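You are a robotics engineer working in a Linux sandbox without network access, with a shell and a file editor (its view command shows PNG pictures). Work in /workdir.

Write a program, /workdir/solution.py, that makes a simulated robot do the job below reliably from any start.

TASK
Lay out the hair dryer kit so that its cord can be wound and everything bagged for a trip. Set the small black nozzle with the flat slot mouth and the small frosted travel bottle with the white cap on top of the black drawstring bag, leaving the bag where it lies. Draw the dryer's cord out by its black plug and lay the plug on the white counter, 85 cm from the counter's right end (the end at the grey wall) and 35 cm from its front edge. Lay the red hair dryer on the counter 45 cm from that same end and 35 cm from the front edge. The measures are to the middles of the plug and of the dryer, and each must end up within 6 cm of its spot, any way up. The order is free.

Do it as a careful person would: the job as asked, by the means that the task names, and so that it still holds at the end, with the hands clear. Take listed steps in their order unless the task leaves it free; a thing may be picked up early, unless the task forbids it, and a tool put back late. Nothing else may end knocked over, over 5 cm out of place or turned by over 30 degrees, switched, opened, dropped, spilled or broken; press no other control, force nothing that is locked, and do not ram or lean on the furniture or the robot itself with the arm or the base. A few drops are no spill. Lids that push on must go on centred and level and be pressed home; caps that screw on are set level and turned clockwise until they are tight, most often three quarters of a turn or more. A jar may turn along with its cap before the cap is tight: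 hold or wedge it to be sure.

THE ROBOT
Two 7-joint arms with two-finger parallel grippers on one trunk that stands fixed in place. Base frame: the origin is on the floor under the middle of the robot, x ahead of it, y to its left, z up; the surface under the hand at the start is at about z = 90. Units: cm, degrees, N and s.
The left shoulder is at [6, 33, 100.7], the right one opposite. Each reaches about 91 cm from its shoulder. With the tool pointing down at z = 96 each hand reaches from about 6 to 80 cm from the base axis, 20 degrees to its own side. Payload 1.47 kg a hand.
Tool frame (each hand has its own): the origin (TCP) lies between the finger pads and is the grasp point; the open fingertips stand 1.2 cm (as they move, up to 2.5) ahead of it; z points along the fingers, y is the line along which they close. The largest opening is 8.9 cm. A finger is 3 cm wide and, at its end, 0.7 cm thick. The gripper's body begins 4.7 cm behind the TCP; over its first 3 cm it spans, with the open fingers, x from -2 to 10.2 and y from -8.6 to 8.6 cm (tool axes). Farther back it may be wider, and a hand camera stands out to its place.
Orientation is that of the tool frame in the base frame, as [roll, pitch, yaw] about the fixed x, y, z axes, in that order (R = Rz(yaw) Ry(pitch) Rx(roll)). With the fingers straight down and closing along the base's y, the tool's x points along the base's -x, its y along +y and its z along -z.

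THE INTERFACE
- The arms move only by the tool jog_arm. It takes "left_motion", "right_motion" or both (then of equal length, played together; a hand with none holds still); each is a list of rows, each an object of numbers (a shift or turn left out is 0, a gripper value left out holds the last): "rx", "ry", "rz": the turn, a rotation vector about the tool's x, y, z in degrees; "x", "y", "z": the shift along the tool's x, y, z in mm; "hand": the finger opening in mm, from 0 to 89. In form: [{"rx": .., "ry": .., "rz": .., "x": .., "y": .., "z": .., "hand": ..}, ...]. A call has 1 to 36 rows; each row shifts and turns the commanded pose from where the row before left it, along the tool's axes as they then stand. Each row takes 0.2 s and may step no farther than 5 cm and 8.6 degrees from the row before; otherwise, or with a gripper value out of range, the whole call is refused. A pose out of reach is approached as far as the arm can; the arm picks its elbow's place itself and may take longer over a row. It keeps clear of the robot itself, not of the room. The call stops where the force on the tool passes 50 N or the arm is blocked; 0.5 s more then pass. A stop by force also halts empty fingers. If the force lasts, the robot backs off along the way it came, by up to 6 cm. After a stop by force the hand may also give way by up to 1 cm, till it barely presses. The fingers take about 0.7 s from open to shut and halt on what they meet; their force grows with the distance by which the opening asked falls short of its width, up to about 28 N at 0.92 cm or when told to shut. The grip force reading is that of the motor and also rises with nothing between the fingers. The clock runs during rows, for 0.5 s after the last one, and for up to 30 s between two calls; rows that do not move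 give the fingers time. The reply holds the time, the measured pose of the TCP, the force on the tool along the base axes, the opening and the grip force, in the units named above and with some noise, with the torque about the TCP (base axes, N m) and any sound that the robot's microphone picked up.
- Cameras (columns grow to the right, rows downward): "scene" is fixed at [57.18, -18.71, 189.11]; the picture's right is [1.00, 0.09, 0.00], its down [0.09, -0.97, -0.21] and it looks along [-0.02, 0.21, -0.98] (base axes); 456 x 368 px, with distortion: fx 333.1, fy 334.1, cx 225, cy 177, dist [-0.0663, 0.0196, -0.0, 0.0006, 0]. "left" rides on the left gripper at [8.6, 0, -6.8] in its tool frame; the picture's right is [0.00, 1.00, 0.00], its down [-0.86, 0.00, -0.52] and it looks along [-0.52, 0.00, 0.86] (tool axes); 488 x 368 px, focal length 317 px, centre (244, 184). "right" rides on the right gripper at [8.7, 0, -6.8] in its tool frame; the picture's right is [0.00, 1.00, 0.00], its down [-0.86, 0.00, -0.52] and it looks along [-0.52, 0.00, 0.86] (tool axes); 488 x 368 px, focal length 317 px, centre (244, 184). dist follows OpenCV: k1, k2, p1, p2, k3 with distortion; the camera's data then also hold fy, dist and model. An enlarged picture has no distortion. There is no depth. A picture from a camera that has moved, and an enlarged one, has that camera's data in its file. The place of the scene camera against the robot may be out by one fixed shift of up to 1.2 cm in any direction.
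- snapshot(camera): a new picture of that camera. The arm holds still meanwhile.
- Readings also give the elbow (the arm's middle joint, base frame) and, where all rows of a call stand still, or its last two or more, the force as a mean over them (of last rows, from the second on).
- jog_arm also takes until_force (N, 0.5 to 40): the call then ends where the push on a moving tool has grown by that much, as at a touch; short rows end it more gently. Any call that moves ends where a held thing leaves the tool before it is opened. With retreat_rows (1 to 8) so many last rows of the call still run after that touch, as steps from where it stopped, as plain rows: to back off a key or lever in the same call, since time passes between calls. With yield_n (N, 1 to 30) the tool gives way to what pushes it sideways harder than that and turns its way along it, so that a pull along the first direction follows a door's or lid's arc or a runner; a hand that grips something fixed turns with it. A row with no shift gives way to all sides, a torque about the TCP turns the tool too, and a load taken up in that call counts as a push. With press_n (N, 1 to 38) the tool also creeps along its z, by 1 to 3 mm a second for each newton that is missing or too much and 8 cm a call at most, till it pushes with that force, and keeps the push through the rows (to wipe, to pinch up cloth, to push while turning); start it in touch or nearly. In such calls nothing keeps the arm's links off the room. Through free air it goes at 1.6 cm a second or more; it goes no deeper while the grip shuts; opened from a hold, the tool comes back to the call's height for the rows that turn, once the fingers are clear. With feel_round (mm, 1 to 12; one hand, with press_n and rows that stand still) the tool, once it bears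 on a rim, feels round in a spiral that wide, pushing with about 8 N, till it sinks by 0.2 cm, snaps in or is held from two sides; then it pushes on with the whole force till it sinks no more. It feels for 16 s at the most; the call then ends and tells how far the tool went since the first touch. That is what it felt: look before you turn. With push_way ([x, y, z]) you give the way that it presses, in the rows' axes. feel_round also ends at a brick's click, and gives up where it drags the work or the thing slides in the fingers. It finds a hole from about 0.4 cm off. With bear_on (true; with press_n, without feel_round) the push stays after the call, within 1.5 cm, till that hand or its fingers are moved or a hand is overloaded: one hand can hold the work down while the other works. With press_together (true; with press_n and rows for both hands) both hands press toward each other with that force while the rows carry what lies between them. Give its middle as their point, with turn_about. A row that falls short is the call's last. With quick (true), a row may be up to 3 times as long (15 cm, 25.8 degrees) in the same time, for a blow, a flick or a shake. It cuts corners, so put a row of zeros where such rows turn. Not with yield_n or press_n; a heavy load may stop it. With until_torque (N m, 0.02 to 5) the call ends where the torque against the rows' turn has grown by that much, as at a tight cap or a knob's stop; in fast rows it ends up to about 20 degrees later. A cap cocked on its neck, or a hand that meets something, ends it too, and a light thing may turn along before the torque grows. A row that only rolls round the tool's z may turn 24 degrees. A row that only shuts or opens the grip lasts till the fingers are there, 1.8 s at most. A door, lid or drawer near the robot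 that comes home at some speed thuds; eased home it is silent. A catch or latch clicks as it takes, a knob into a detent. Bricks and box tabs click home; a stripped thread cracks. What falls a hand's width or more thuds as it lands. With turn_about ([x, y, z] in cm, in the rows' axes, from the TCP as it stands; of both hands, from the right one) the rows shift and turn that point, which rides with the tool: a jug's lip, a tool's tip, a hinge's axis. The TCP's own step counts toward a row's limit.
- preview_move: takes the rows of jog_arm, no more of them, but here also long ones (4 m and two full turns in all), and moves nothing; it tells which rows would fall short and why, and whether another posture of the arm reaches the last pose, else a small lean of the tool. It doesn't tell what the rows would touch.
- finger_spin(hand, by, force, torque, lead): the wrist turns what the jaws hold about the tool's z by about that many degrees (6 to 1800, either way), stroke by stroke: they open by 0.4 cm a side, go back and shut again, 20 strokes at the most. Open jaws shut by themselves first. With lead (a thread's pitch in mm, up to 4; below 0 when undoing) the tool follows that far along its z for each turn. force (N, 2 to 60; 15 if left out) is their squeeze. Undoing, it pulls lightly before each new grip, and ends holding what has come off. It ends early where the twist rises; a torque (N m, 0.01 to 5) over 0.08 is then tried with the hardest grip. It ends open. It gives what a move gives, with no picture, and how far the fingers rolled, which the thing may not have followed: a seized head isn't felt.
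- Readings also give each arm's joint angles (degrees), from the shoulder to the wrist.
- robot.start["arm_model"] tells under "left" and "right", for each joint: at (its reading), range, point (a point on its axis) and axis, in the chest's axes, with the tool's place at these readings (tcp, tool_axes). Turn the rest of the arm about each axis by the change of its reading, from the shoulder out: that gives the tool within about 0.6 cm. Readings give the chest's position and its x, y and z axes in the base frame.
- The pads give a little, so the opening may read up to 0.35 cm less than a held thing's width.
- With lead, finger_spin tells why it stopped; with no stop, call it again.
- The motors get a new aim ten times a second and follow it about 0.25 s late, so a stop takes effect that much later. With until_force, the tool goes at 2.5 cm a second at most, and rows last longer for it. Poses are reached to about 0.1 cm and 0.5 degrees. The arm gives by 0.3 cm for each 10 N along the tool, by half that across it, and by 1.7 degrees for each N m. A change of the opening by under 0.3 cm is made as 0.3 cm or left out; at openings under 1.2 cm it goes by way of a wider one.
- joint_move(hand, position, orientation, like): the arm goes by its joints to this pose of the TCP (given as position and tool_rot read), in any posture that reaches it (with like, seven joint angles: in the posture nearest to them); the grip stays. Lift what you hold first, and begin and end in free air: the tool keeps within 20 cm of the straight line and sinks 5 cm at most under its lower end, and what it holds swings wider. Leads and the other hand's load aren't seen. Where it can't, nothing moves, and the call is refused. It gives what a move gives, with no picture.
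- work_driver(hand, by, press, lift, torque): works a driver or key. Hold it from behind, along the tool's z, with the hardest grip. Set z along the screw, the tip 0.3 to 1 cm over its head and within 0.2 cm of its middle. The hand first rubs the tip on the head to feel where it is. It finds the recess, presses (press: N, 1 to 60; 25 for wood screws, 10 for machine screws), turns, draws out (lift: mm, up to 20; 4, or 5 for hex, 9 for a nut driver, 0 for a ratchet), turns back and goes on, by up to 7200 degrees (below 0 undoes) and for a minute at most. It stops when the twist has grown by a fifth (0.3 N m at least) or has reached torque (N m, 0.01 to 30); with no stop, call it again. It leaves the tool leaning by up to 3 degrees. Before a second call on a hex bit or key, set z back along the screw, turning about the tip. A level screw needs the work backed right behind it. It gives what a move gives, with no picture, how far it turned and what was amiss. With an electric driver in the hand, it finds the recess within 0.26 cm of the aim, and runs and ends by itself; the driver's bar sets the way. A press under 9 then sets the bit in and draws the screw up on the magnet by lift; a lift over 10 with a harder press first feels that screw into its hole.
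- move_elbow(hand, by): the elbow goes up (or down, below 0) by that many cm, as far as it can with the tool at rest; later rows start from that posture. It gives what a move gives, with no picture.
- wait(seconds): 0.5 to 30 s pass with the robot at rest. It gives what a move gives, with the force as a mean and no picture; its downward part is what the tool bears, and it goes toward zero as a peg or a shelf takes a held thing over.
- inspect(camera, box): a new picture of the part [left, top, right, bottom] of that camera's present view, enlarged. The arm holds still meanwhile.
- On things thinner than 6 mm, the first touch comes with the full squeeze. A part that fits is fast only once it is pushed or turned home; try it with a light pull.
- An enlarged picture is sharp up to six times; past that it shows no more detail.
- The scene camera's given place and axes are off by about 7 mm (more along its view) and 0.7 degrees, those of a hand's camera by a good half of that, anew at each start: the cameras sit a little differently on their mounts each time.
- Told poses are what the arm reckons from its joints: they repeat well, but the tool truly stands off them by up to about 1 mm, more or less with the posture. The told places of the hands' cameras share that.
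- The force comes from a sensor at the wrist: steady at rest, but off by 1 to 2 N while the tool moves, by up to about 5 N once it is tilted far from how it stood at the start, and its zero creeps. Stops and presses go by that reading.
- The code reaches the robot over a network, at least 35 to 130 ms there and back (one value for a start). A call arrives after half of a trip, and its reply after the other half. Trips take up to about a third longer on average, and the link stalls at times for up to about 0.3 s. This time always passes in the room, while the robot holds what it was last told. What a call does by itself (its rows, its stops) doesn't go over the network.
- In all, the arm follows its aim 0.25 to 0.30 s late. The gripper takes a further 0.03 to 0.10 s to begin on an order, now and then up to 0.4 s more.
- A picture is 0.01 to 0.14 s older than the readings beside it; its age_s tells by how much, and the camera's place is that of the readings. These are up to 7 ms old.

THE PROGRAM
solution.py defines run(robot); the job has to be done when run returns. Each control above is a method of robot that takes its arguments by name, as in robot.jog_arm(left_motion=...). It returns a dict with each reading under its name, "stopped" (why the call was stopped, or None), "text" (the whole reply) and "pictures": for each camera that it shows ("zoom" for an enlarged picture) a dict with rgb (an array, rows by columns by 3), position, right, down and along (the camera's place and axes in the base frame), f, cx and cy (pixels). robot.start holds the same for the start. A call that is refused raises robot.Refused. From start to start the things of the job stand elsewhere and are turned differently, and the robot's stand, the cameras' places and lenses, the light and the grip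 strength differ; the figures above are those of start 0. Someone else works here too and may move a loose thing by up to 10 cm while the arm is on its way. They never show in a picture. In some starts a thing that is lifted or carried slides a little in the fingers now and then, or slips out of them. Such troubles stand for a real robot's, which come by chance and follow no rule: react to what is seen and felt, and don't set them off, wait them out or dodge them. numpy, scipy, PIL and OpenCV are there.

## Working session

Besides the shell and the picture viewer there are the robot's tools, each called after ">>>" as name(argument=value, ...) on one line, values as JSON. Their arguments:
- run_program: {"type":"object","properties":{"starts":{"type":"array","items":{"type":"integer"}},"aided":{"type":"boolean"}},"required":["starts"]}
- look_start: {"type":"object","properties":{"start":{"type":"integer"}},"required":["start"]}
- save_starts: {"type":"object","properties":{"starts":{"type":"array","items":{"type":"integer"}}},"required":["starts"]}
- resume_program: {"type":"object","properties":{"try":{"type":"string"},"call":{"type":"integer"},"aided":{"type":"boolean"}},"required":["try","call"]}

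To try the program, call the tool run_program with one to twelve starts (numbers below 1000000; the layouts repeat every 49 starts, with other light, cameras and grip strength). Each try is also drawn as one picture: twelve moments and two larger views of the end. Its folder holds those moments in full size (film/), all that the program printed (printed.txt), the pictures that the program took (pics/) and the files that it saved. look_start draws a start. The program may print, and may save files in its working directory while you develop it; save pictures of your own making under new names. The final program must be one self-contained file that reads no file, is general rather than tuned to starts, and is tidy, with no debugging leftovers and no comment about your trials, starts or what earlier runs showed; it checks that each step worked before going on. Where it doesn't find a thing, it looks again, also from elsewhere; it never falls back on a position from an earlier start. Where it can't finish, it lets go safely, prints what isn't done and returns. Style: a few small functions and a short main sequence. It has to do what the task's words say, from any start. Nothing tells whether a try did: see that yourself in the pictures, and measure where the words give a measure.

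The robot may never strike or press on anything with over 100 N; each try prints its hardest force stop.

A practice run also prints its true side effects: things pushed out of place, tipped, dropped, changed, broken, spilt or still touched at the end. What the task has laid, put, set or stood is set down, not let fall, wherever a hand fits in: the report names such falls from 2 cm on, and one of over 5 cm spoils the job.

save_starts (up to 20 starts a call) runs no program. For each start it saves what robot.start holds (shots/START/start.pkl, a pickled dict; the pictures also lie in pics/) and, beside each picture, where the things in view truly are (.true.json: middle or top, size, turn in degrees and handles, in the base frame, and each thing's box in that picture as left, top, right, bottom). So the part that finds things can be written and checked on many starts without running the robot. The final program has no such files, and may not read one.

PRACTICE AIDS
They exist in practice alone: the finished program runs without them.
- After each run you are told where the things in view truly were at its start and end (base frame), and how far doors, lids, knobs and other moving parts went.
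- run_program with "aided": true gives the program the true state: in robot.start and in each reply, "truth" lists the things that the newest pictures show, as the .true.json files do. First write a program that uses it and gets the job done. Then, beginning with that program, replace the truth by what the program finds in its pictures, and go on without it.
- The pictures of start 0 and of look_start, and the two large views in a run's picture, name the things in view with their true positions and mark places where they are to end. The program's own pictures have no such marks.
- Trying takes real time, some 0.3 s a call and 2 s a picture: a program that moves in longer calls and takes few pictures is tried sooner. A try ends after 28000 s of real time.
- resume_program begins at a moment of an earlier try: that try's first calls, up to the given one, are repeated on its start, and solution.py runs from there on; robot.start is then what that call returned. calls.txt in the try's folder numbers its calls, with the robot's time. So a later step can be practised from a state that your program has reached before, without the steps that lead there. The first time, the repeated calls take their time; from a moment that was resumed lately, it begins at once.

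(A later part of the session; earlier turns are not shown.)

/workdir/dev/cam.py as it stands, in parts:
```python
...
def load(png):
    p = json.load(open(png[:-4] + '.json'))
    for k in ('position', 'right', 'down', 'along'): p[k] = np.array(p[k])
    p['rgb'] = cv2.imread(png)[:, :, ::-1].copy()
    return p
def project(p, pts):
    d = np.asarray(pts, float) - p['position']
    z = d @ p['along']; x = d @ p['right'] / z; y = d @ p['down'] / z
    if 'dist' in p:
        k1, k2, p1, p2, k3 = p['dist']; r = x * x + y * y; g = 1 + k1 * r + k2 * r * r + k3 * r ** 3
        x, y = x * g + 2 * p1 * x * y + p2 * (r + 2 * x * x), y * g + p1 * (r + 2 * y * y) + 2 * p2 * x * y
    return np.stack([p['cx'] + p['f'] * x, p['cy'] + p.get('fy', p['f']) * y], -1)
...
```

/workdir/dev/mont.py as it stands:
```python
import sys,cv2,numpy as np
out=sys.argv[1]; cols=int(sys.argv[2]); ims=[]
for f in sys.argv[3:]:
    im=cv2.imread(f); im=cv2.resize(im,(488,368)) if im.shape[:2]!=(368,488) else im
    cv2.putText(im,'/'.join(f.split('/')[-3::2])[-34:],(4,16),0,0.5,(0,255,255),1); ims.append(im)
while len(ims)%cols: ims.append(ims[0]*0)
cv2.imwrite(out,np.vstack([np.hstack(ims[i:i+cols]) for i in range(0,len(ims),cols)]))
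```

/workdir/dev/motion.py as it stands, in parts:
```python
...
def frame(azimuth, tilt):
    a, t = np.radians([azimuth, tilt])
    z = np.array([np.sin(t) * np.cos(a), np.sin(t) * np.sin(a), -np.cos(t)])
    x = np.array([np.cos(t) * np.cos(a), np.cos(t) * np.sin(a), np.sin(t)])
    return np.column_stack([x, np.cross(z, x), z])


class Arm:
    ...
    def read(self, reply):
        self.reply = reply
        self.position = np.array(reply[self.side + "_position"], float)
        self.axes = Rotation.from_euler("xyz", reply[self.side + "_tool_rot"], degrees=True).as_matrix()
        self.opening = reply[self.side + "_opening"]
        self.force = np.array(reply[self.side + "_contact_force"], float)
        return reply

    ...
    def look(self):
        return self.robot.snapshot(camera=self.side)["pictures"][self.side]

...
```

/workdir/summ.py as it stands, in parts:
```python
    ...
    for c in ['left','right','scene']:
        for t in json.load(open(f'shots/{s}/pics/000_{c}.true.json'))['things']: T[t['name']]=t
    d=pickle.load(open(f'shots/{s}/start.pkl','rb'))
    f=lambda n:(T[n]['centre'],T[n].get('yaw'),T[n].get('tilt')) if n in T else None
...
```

View /workdir/pics/m.png

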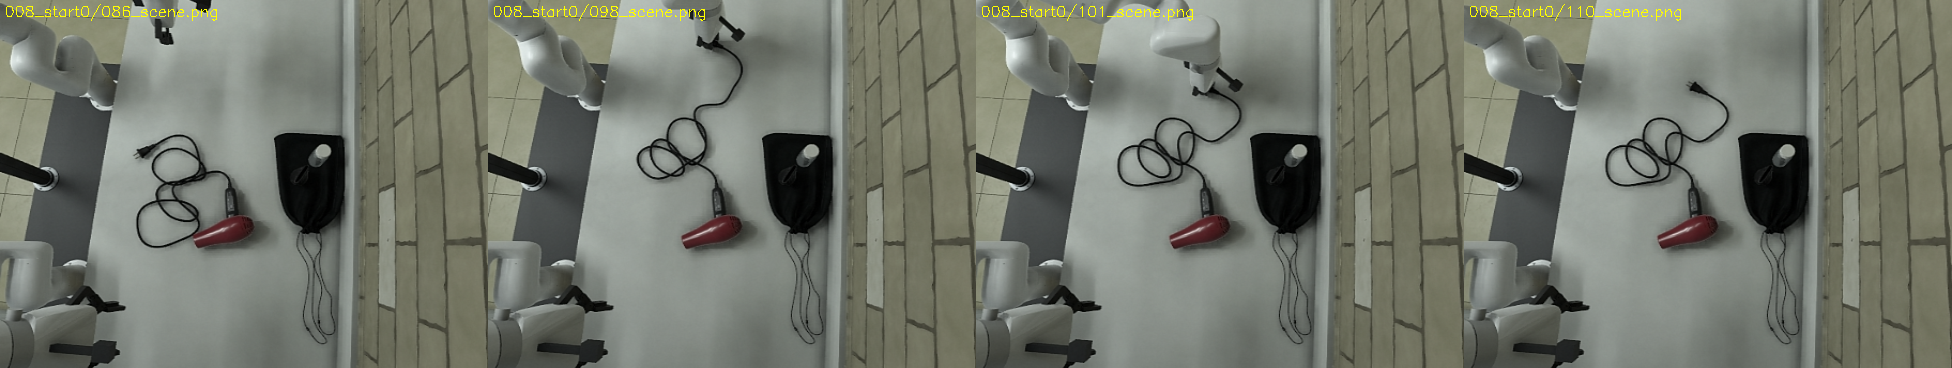

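```bash
cd /workdir; cat dev/motion.py > solution.py; sed 's/MAIN/plug(robot, L, [(45,32),(48,46),(49.5,30)], -25); dryer(robot, R, [50, -10], -20)/' dev/exp_plug.py >> solution.py
```

```text
(no output)
```

>>> resume_program(try="005_start0", call=59, aided=true)

```text
start 0: the program ran to its end; ended at 121 s after 32 calls; force stops 0; side effects: none; picture: runs/009_start0/film.png
truly, at the start (base frame, cm): concentrator nozzle middle [52.6, -3.5, 92.8], turned 98.0 degrees; drawstring bag middle [75.2, 0.2, 91.2], its own corners [[63.8, 16.1, 90.1], [72.9, -11.5, 91.5], [75.8, -12.0, 92.0], [82.2, 15.0, 94.6]], 58% lying open; travel bottle middle [43.9, 29.7, 95.1], turned -49.0 degrees; hair dryer plug middle [27.6, 6.0, 90.9], turned 92.0 degrees; white counter top [49.0, 11.0, 90.0], turned -90.0 degrees; hair dryer middle [50.0, -23.6, 92.1], turned 130.0 degrees; lid middle [43.9, 29.7, 99.8], turned -49.0 degrees; hair dryer cord middle [34.1, -11.6, 90.5]; hair dryer switch middle [52.0, -20.1, 94.2], slid to 0.0 (shut 0.0, open 2.2)
truly, at the end (base frame, cm): concentrator nozzle middle [70.9, 3.1, 92.9], turned 60.0 degrees; drawstring bag middle [75.0, 0.0, 91.2], its own corners [[63.3, 15.3, 90.1], [72.9, -11.5, 91.5], [75.8, -12.0, 92.0], [82.0, 15.0, 94.6]], 59% lying open; travel bottle middle [75.6, 8.9, 95.3], turned -57.0 degrees; hair dryer plug middle [50.0, 41.9, 90.8], turned 70.0 degrees; white counter top [49.0, 11.0, 90.0], turned -90.0 degrees; hair dryer middle [49.4, -9.6, 92.1], turned 98.0 degrees; hair dryer switch middle [53.0, -7.7, 94.2], slid to 0.0 (shut 0.0, open 2.2)
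truly, parts that move: hair dryer switch slides from 0 (shut) to 22 (open) mm: 0 at the start, 0 to 0 on the way, 0 at the end
(45, 32) [ 0.1 -0.3 -0.9]
   TRUE hair dryer {'centre': [50.9, -22.3, 92.1], 'yaw': 113.0, 'tilt': 98, 'foot_top_z': [85.4, 98.7]}
(48, 46) [ 0.2 -0.5 -0.6]
   TRUE hair dryer {'centre': [51.0, -20.8, 92.1], 'yaw': 107.0, 'tilt': 98, 'foot_top_z': [85.4, 98.7]}
(49.5, 30) [ 0.7  0.8 -0.4]
   TRUE hair dryer {'centre': [51.2, -20.7, 92.1], 'yaw': 105.0, 'tilt': 98, 'foot_top_z': [85.5, 98.7]}
left move [ 49.5  30.   92.6 -25.    0. ] -> [49.47 30.03 92.79] angle err 0.3 F [ 0.7  1.2 -0.3] open 3.36 J [ -6  -4  10 128   1  56 -22] stopped in row 5 (left hand): the force on the tool changed 
   TRUE hair dryer plug {'centre': [50.5, 30.4, 90.9], 'yaw': 80.0, 'tilt': 93, 'foot_top_z': [89.7, 92.0]}
   TRUE hair dryer plug {'centre': [50.5, 30.4, 90.9], 'yaw': 80.0, 'tilt': 93, 'foot_top_z': [89.7, 92.0]}
right move [ 52.  -20.2  95.5 120.    0. ] -> [ 52.21 -20.18  95.81] angle err 0.4 F [-0.4 -0.2  6.8] open 3.28 J [  28    2  -12  116    1   62 -105] stopped in row 2 (right hand): the held thing left the tool;
right move [ 53.   -7.5  95.5 100.    0. ] -> [53.14 -7.71 95.95] angle err 0.9 F [-0.4 -3.8 13.8] open 3.04 J [ 35  13  -7 103   1  64 -73] 
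right move [ 53.   -7.5  93.  100.    0. ] -> [53.18 -7.71 96.03] angle err 0.4 F [-0.9 -0.1  2.2] open 3.0 J [ 35  13  -7 103   1  65 -73] stopped in row 2 (right hand): the force on the tool changed
   TRUE hair dryer {'centre': [49.4, -9.6, 92.1], 'yaw': 98.0, 'tilt': 98, 'foot_top_z': [85.5, 98.7]}
   TRUE hair dryer plug {'centre': [50.0, 41.9, 90.8], 'yaw': 70.0, 'tilt': 94, 'foot_top_z': [89.6, 92.0]}
   TRUE hair dryer switch {'centre': [53.0, -7.7, 94.2], 'now': 0.0}
```

```bash
cd /workdir; d=$(ls -d runs/* | tail -1); python3 dev/mont.py pics/m.png 4 $(ls $d/pics/*scene.png | tail -6 | sed -n '2p;3p;5p;6p')
```

```text
(no output)
```

View /workdir/pics/m.png

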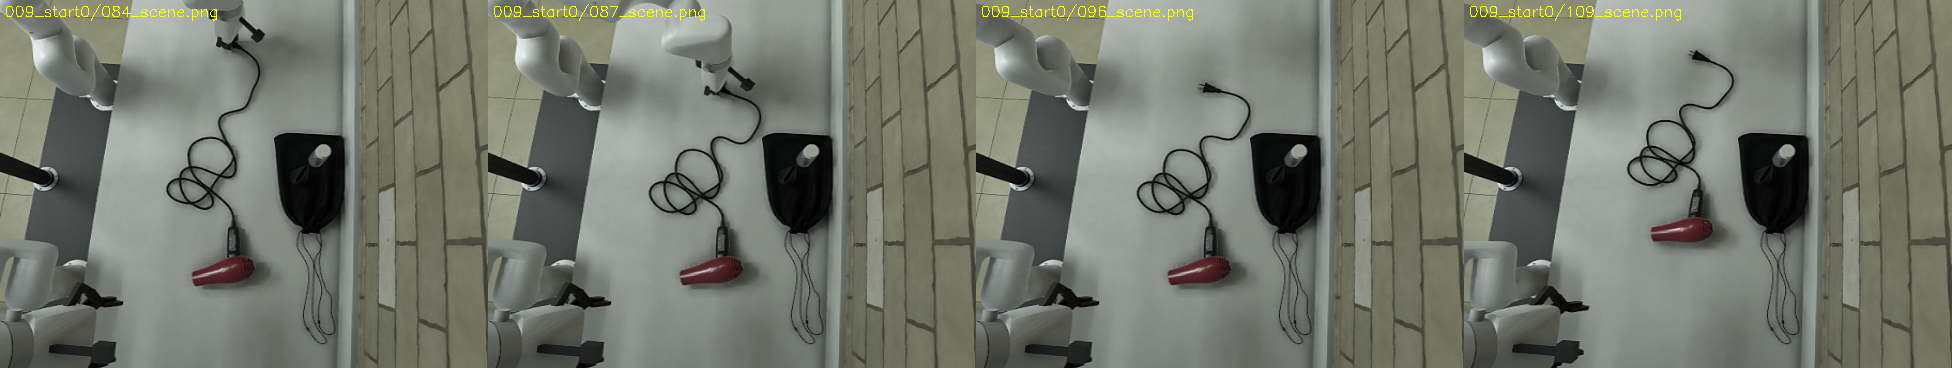

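```bash
cd /workdir; python3 - <<'E'
import sys; sys.path.insert(0,'dev')
from cam import *
np.set_printoptions(suppress=True,precision=2,linewidth=200)
def ortho(p,c,z,h,ang=0,k=0.05):
    o=np.arange(-h,h,k); A,B=np.meshgrid(o,o,indexing='ij'); ca,sa=np.cos(np.radians(ang)),np.sin(np.radians(ang))
    uv=project(p,np.stack([c[0]+ca*A-sa*B,c[1]+sa*A+ca*B,A*0+z],-1)).astype('f4')
    return cv2.remap(p['rgb'],uv[...,0],uv[...,1],cv2.INTER_LINEAR).astype(float),A,B
for f in ('004_start0/pics/005_right','004_start0/pics/003_right'):
    p=load('runs/'+f+'.png')
    im,A,B=ortho(p,(52,-20.2),93.3,18,120)
    red=(im[...,0]>1.5*im[...,1]+5); red=cv2.morphologyEx(red.astype('u1'),cv2.MORPH_CLOSE,np.ones((15,15)))>0
    P=np.c_[A[red],B[red]]; c=P.mean(0); w,V=np.linalg.eigh(np.cov(P.T)); ax=V[:,1]*np.sign(V[1,1]); n=np.array([ax[1],-ax[0]])
    s=(P-c)@ax; t=(P-c)@n
    print('centroid',c,'axis',ax,'range',s.min(),s.max())
    print([(q,round(t[abs(s-q)<.1].min(),1),round(t[abs(s-q)<.1].max(),1)) for q in np.r_[-7,-6.5,-6,-5:10] if (abs(s-q)<.1).any()].__repr__().replace('np.float64',''))
    dark=(im[...,1]<70)&~red
    print('handle',[(q,round(B[m].min(),2),round(B[m].max(),2)) for q in np.r_[-2:5,4.5,5,5.5,6] if (m:=dark&(abs(A-q)<.05)&(abs(B)<2.6)).any()].__repr__().replace('np.float64',''))
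p=load('runs/006_start6/pics/005_left.png')
im,A,B=ortho(p,(27.6,6),90.9,6,2)
dark=im[...,1]<55
print('plug',[(q,round(B[m].min(),2),round(B[m].max(),2)) for q in np.arange(-2.25,4.5,.25) if (m:=dark&(abs(A-q)<.04)&(abs(B)<2.6)).any()].__repr__().replace('np.float64',''))
a=(-2,-3.4); print('middle in handle frame', np.dot(a,(-.5,.866)), np.dot(a,(-.866,-.5)))
E
python3 - <<'E'
import cv2,numpy as np
a=cv2.imread('/workdir/runs/004_start0/pics/014_left.png')[80:220,170:310]
b=cv2.imread('/workdir/runs/005_start0/pics/063_left.png')[60:220,10:330]
c=cv2.imread('/workdir/shots/3/pics/000_left.png')[60:200,190:450]
g=lambda x,s:(255*(cv2.resize(x,None,fx=420/len(x),fy=420/len(x),interpolation=cv2.INTER_CUBIC)/255)**s).astype('u1')
cv2.imwrite('/workdir/pics/m.png',np.hstack([g(a,.6),g(b,.6),g(c,.8)]))
E
```

```text
centroid [-6.91  2.17] axis [-0.19  0.98] range -7.699293600864362 9.206705495527675
[((-7.0), (-2.1), (1.7)), ((-6.5), (-2.8), (2.0)), ((-6.0), (-3.2), (2.6)), ((-5.0), (-2.6), (2.9)), ((-4.0), (-2.9), (3.4)), ((-3.0), (-3.1), (3.4)), ((-2.0), (-3.3), (3.4)), ((-1.0), (-3.3), (3.4)), ((0.0), (-3.2), (3.2)), ((1.0), (-3.0), (3.0)), ((2.0), (-2.7), (2.8)), ((3.0), (-2.5), (2.5)), ((4.0), (-2.2), (2.3)), ((5.0), (-2.0), (2.2)), ((6.0), (-1.8), (2.1)), ((7.0), (-1.7), (2.0)), ((8.0), (-1.6), (1.9)), ((9.0), (-1.4), (1.3))]
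handle [((-2.0), (-1.95), (1.95)), ((-1.0), (-1.9), (1.95)), ((0.0), (-1.75), (1.95)), ((1.0), (-1.65), (1.9)), ((2.0), (-1.45), (1.9)), ((3.0), (-1.1), (1.8)), ((4.0), (-1.0), (1.7)), ((4.5), (-0.9), (1.65)), ((5.0), (-0.6), (1.25)), ((5.5), (-0.05), (0.95)), ((6.0), (0.0), (0.85))]
centroid [-6.71  2.26] axis [-0.23  0.97] range -7.975773782013493 8.84638604612365
[((-7.0), (-2.1), (1.9)), ((-6.5), (-2.3), (2.2)), ((-6.0), (-2.5), (2.5)), ((-5.0), (-2.8), (2.8)), ((-4.0), (-3.0), (3.1)), ((-3.0), (-3.0), (3.3)), ((-2.0), (-3.2), (3.3)), ((-1.0), (-3.1), (3.2)), ((0.0), (-3.0), (3.1)), ((1.0), (-2.9), (2.9)), ((2.0), (-2.7), (2.7)), ((3.0), (-2.4), (2.5)), ((4.0), (-2.2), (2.4)), ((5.0), (-2.0), (2.2)), ((6.0), (-1.9), (2.1)), ((7.0), (-1.8), (2.0)), ((8.0), (-1.7), (2.0))]
handle [((-2.0), (-1.45), (2.2)), ((-1.0), (-1.4), (2.15)), ((0.0), (-1.35), (2.15)), ((1.0), (-1.2), (2.15)), ((2.0), (-1.1), (2.2)), ((3.0), (-0.95), (2.15)), ((4.0), (-0.8), (2.1)), ((4.5), (-0.7), (2.0)), ((5.0), (-0.4), (1.65)), ((5.5), (0.25), (1.35)), ((6.0), (0.4), (1.3))]
plug [((-2.25), (-1.35), (0.75)), ((-2.0), (-1.85), (1.25)), ((-1.75), (-1.95), (1.3)), ((-1.5), (-1.95), (1.35)), ((-1.25), (-1.9), (1.1)), ((-1.0), (-1.65), (1.0)), ((-0.75), (-1.75), (0.95)), ((-0.5), (-1.8), (0.9)), ((-0.25), (-1.75), (0.85)), ((0.0), (-1.7), (0.8)), ((0.25), (-1.35), (0.75)), ((0.5), (-1.3), (0.65)), ((0.75), (-1.25), (0.65)), ((1.0), (-1.35), (0.7)), ((1.25), (-1.25), (0.65)), ((1.5), (-1.25), (0.4)), ((1.75), (-1.3), (0.3)), ((2.0), (-1.25), (0.35)), ((2.25), (-1.1), (0.3)), ((2.5), (-0.9), (0.3)), ((2.75), (-0.85), (0.25)), ((3.0), (-0.8), (0.2)), ((3.25), (-0.8), (0.2)), ((3.5), (-0.8), (0.1)), ((3.75), (-0.6), (-0.0)), ((4.0), (-0.6), (-0.0)), ((4.25), (-0.6), (-0.05))]
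middle in handle frame -1.9444 3.432
```

View /workdir/pics/m.png

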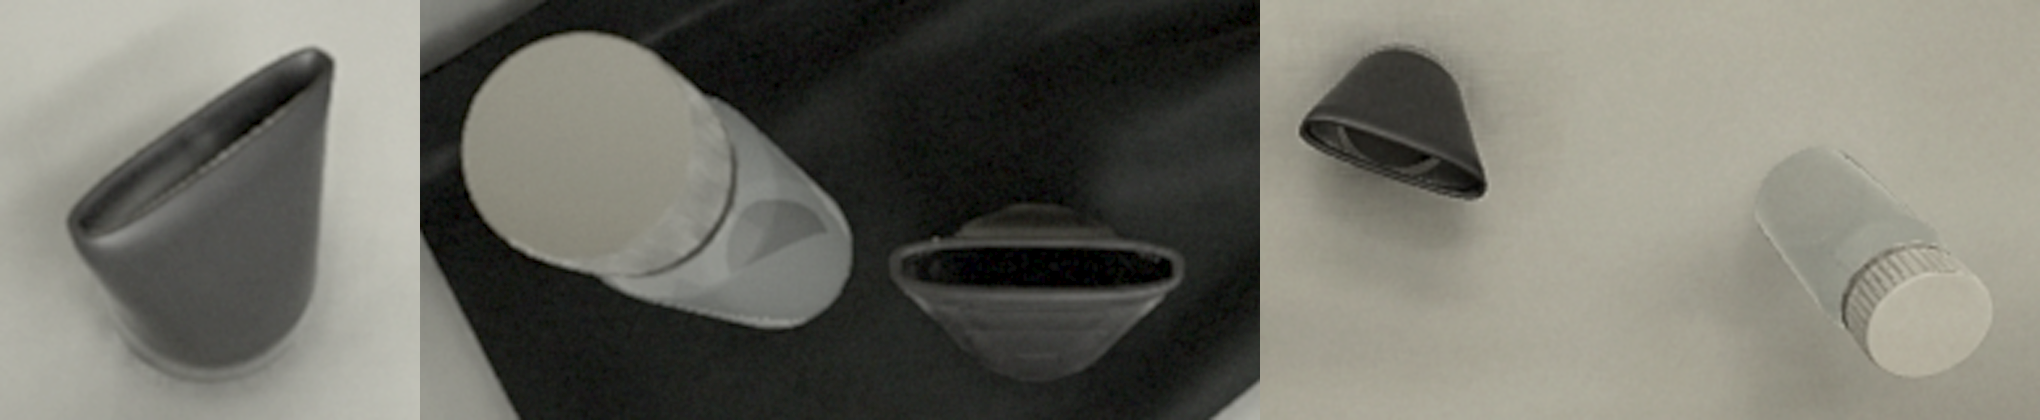

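```bash
cd /workdir; cat > dev/p1_shapes.py <<'E'
"""Lay out a hair dryer kit: bottle and nozzle onto the bag, dryer and plug onto their spots.

Units are cm and degrees, in the robot's base frame. All seeing is done with the hand cameras.
"""
from collections import namedtuple
from itertools import product

import cv2
import numpy as np
from scipy.spatial.transform import Rotation

TOP = 90.0    # height of the counter
CELL = 0.15   # grid step of the views from above


def unit(angle):
    return np.array([np.cos(np.radians(angle)), np.sin(np.radians(angle))])


def bearing(vector):
    return np.degrees(np.arctan2(vector[1], vector[0]))


def wrap(angle):
    return (angle + 180) % 360 - 180


def turned(points, angle):
    """The points (2-D or 3-D) turned about the vertical."""
    size = np.shape(points)[-1]
    return points @ Rotation.from_euler("z", angle, degrees=True).as_matrix()[:size, :size].T


# ---------------------------------------------------------------- the things

# One way that a thing can lie. Its origin is under its middle; the fingers close along its y.
# rings: cross-sections of its solids; level: height at which its outline is matched;
# period: turn after which it looks the same (0 if round); grip: where the TCP goes.
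Shape = namedtuple("Shape", "thing rings level period grip width")
Place = namedtuple("Place", "shape xy heading score")


def solid(sections, pitch=0, yaw=0, shift=(0, 0, 0)):
    """Oval rings (height, half depth, half width) on an upright axis, then tipped and shifted."""
    c, s = unit(np.arange(0, 360, 15))
    rings = np.array([np.c_[a * c, b * s, np.full_like(c, z)] for z, a, b in sections])
    return rings @ Rotation.from_euler("yz", [pitch, yaw], degrees=True).as_matrix().T + shift


def dryer_shape(side):
    barrel = [(-7.8, 0.9), (-7, 2), (-5.5, 2.9), (-3, 3.35), (-1, 3.35), (1, 3), (3, 2.5), (5, 2.15), (9, 1.9)]
    handle = [(-3.5, 1.5, 1.8), (0, 1.5, 1.75), (4.4, 1.4, 1.35), (5.2, 0.8, 0.7)]
    rings = [solid([(z, r, r) for z, r in barrel], 90, 97 * side, (-4.9, -1.0 * side, 3.3)),
             solid(handle, 98, 0, (1.8, -3.4 * side, 2.5))]
    return Shape("dryer", rings, 3.0, 360, (1.8, -3.4 * side, 3.4), 3.5)


BOTTLE = [(0, 2.1, 2.1), (8.2, 2.1, 2.1), (9, 1.85, 1.85), (10.6, 1.85, 1.85)]
NOZZLE = [(0.6, 2.3, 2.3), (1.4, 2.3, 2.3), (5.5, 0.8, 3.2)]
PLUG = [(-2, 0.9, 1.6), (-1.4, 0.9, 1.6), (-1.2, 0.8, 1.25), (1.2, 0.7, 1), (1.5, 0.6, 0.6), (3.3, 0.45, 0.45)]
SHAPES = {
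    "bottle": [Shape("bottle", [solid(BOTTLE)], 10.6, 0, (-0.2, 0, 7.0), 4.15),
               Shape("bottle", [solid(BOTTLE, 90, 0, (-5.3, 0, 2.1))], 2.1, 360, (0, 0, 3.1), 4.15)],
    "nozzle": [Shape("nozzle", [solid(NOZZLE)], 3.0, 180, (0, 0, 4.5), 6.35)],
    "dryer": [dryer_shape(1), dryer_shape(-1)],
    "plug": [Shape("plug", [solid(PLUG, 90, 0, (0, 0, 0.9))], 0.9, 360, (-0.6, 0, 2.8), 3.35)],
}


def in_room(place, points):
    """Points of a thing's own frame in the base frame."""
    return turned(np.asarray(points, float), place.heading) + (*place.xy, TOP)


E
cat > dev/p2_see.py <<'E'
# ---------------------------------------------------------------- seeing

def slope(image, blur):
    """Gradient per cm of a view from above, as complex numbers."""
    smooth = cv2.GaussianBlur(image.astype(np.float32), (0, 0), blur / CELL)
    return (np.gradient(smooth, axis=0) + 1j * np.gradient(smooth, axis=1)) / CELL


def correlate(image, kernel):
    """Real part of the correlation, wherever the kernel lies inside the image."""
    pair = [np.dstack([a.real, a.imag]).astype(np.float32) for a in (image, kernel)]
    return cv2.matchTemplate(*pair, cv2.TM_CCORR)


class View:
    """A hand camera's picture, with the bare counter scaled to white and the fingers left out."""

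    def __init__(self, picture):
        self.eye = np.array(picture["position"])
        self.axes = np.array([picture["right"], picture["down"], picture["along"]])
        self.f, self.middle = picture["f"], np.array([picture["cx"], picture["cy"]])
        rgb = picture["rgb"].astype(np.float32)
        rows, columns = np.indices(rgb.shape[:2])
        self.free = (rows < 225) | (abs(columns - self.middle[0]) < 95)
        grey = rgb.mean(axis=2)
        low, high = np.percentile(grey[self.free], [70, 95])
        self.rgb = rgb / rgb[self.free & (grey >= low) & (grey <= high)].mean(axis=0)

    def from_above(self, centre, level, cells):
        """The picture laid on a level plane (rows along x, columns along y), and what of it is seen."""
        steps = np.arange(-cells, cells + 1) * CELL
        points = np.stack(np.broadcast_arrays(centre[0] + steps[:, None], centre[1] + steps, TOP + level), axis=2)
        local = (points - self.eye) @ self.axes.T
        pixels = (self.middle + self.f * local[..., :2] / np.maximum(local[..., 2:], 1)).astype(np.float32)
        smooth = cv2.GaussianBlur(self.rgb, (0, 0), 0.4 * CELL * self.f / (self.eye[2] - TOP - level))
        image = cv2.remap(smooth, pixels, None, cv2.INTER_LINEAR, borderMode=cv2.BORDER_REPLICATE)
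        seen = cv2.remap(self.free.astype(np.uint8), pixels, None, cv2.INTER_NEAREST)
        return image, cv2.erode(seen, np.ones((5, 5))) > 0

    def outline(self, place, cells):
        """How the thing would show in from_above: a filled mask. A round thing shows by its top."""
        mask = np.zeros((2 * cells + 1,) * 2, np.uint8)
        for rings in place.shape.rings:
            rays = in_room(place, rings) - self.eye
            flat = self.eye[:2] + rays[..., :2] * (TOP + place.shape.level - self.eye[2]) / rays[..., 2:]
            corners = np.rint(((flat - place.xy) / CELL + cells)[..., ::-1] * 16).astype(np.int32)
            for part in np.hstack([corners[:-1], corners[1:]]) if place.shape.period else corners[-1:]:
                cv2.fillConvexPoly(mask, cv2.convexHull(np.ascontiguousarray(part)), 1, shift=4)
        return mask.astype(np.float32)


def colour_fit(image, thing):
    """How well each cell's colour suits the thing, from 0 to 1."""
    dark = np.clip((0.7 - image[..., 1]) / 0.2, 0, 1)
    red = np.clip((image[..., 0] - 1.3 * image[..., 1] - 0.02) / 0.06, 0, 1)
    pale = np.clip((image[..., 1] - 0.25) / 0.2, 0, 1)
    return {"bottle": pale, "dryer": np.maximum(red, 0.7 * dark)}.get(thing, dark * (1 - red))


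def edge_field(image, seen, faint):
    """Edge directions, at most 1 long: towards the dark, or doubled and unsigned for faint edges."""
    if not faint:
        edges = -slope(np.log(image[..., 1] + 0.1), 0.13)
        return seen * edges / np.hypot(abs(edges), 0.6)
    fine = np.log(image + 0.15)
    fine -= cv2.GaussianBlur(fine, (0, 0), 0.6 / CELL)
    edges = (slope(fine, 0.11) ** 2).mean(axis=2)
    return seen * edges / (abs(edges) + 4 * np.median(abs(edges[seen])) + 1e-4)


def match(view, shape, centre, reach, headings, faint):
    """The best place for a shape within reach of centre; score 1 is a perfect outline and colour."""
    size = int((max(np.hypot(r[..., 0], r[..., 1]).max() for r in shape.rings) + 2) / CELL)
    cells = int(reach / CELL)
    image, seen = view.from_above(centre, shape.level, cells + size)
    colour = colour_fit(image, shape.thing)
    best = Place(shape, centre, 0.0, 0.0)
    if (colour * seen > 0.8).sum() * CELL ** 2 < 4:
        return best
    edges = edge_field(image, seen, faint)
    for heading in headings:
        mask = view.outline(Place(shape, centre, heading, 0), size)
        rim = slope(mask, 0.13) ** (2 if faint else 1)
        scores = correlate(edges, rim / abs(rim).sum()) * correlate(colour, mask / mask.sum()) ** 2
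        peak = np.unravel_index(scores.argmax(), scores.shape)
        if scores[peak] > best.score:
            best = Place(shape, centre + (np.array(peak) - cells) * CELL, heading, float(scores[peak]))
    return best


def locate(view, thing, centres, faint=False):
    """The best place for a thing in the squares of 16 cm round the centres."""
    faint = faint or thing == "bottle"
    rough = [match(view, shape, np.array(centre), 8, range(0, shape.period or 1, 12), faint)
             for shape in SHAPES[thing] for centre in centres]
    rough.sort(key=lambda p: -p.score)
    fine = [match(view, p.shape, p.xy, 1.2, p.heading + np.arange(-9, 10, 3), faint) for p in rough[:4]]
    return max(fine, key=lambda p: p.score)


E
cat > dev/ev0.py <<'E'
import sys,os,json,pickle,time
exec(open('dev/p1_shapes.py').read()+open('dev/p2_see.py').read())
cv2.setNumThreads(1)
NAME={'bottle':'travel bottle','nozzle':'concentrator nozzle','dryer':'hair dryer','plug':'hair dryer plug'}
OFF={'bottle':0,'nozzle':-90,'dryer':-7,'plug':-90}
def one(s):
    out=[]
    d=pickle.load(open(f'shots/{s}/start.pkl','rb'))
    for c in ('left','right'):
        T={t['name']:t for t in json.load(open(f'shots/{s}/pics/000_{c}.true.json'))['things']}
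        v=View(d['pictures'][c])
        for th,n in NAME.items():
            p=locate(v,th,list(product((28,44,60),(-30,-14,2,18,34))))
            t=T.get(n); vis=False; e=99; dh=0
            if t:
                b=t['box']; vis=b[0]>2 and b[2]<485 and b[1]>2 and b[3]<365 and v.free[b[1]:b[3],b[0]:b[2]].mean()>.95
                e=np.linalg.norm(p.xy-t['centre'][:2]); per=p.shape.period or 1; dh=(p.heading-t['yaw']-OFF[th]+per/2)%per-per/2
            out.append((th,s,c,vis,p.score,e,dh,[x is p.shape for x in SHAPES[th]].index(True)))
    return out
from multiprocessing import Pool
t0=time.time()
R=sum(Pool(2).map(one,sorted(map(int,os.listdir('shots')))),[])
print(time.time()-t0)
for th in NAME:
    r=[x for x in R if x[0]==th]
    good=[x for x in r if x[3] and x[5]<2]
    print(th,'visible',sum(x[3] for x in r),'found',len(good),'score pct',np.round(np.percentile([x[4] for x in good],[0,10,50,100]),2),'err',np.round(np.percentile([x[5] for x in good],[50,100]),2),'dh',np.round(np.percentile([x[6] for x in good],[0,50,100]),1), 'alt shapes',sum(x[7] for x in good))
    print('  missed',[(x[1],x[2],round(x[4],2),round(x[5],1)) for x in r if x[3] and x[5]>=2])
    print('  false',sorted([(round(x[4],2),x[1],x[2],x[7]) for x in r if x[5]>=2])[::-1][:6])
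E
python3 dev/ev0.py
```

```text
multiprocessing.pool.RemoteTraceback: 
"""
Traceback (most recent call last):
  File "/workdir/dev/ev0.py", line 16, in one
    b=t['box']; vis=b[0]>2 and b[2]<485 and b[1]>2 and b[3]<365 and v.free[b[1]:b[3],b[0]:b[2]].mean()>.95
      ~^^^^^^^
KeyError: 'box'
"""

The above exception was the direct cause of the following exception:

Traceback (most recent call last):
  File "/workdir/dev/ev0.py", line 22, in <module>
    R=sum(Pool(2).map(one,sorted(map(int,os.listdir('shots')))),[])
          ~~~~~~~~~~~^^^^^^^^^^^^^^^^^^^^^^^^^^^^^^^^^^^^^^^^^^
KeyError: 'box'
```

```bash
cd /workdir; sed -i "s/b=t\['box'\]/b=t.get('box',[0,0,1,1])/" dev/ev0.py; export OMP_NUM_THREADS=1 OPENBLAS_NUM_THREADS=1; python3 dev/ev0.py
```

```text
362.9188656806946
bottle visible 43 found 35 score pct [0.47 0.55 0.63 0.83] err [0.6  1.35] dh [0. 0. 0.] alt shapes 0
  missed [(4, 'left', 0.48, np.float64(2.4)), (5, 'left', 0.57, np.float64(3.6)), (17, 'left', 0.43, np.float64(3.1)), (19, 'left', 0.35, np.float64(44.2)), (24, 'left', 0.65, np.float64(2.4)), (35, 'left', 0.52, np.float64(2.2)), (49, 'left', 0.52, np.float64(3.1)), (82, 'left', 0.48, np.float64(2.8))]
  false [(0.65, 24, 'left', 0), (0.57, 5, 'left', 1), (0.52, 49, 'left', 1), (0.52, 35, 'left', 0), (0.48, 82, 'left', 1), (0.48, 4, 'left', 0)]
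nozzle visible 47 found 47 score pct [0.63 0.75 0.83 0.89] err [0.59 1.36] dh [-15.  -1.  14.] alt shapes 0
  missed []
  false [(0.55, 23, 'left', 0), (0.54, 49, 'left', 0), (0.54, 47, 'left', 0), (0.5, 19, 'left', 0), (0.48, 39, 'left', 0), (0.48, 36, 'left', 0)]
dryer visible 2 found 2 score pct [0.52 0.53 0.58 0.63] err [0.42 0.65] dh [-3.  -1.5  0. ] alt shapes 0
  missed []
  false [(0.0, 131, 'left', 0), (0.0, 82, 'left', 0), (0.0, 50, 'left', 0), (0.0, 49, 'left', 0), (0.0, 48, 'left', 0), (0.0, 47, 'left', 0)]
plug visible 34 found 34 score pct [0.77 0.79 0.81 0.83] err [0.58 1.37] dh [-5.  1.  1.] alt shapes 0
  missed []
  false [(0.73, 21, 'left', 0), (0.71, 2, 'left', 0), (0.69, 28, 'left', 0), (0.66, 48, 'left', 0), (0.66, 40, 'left', 0), (0.62, 23, 'left', 0)]
```

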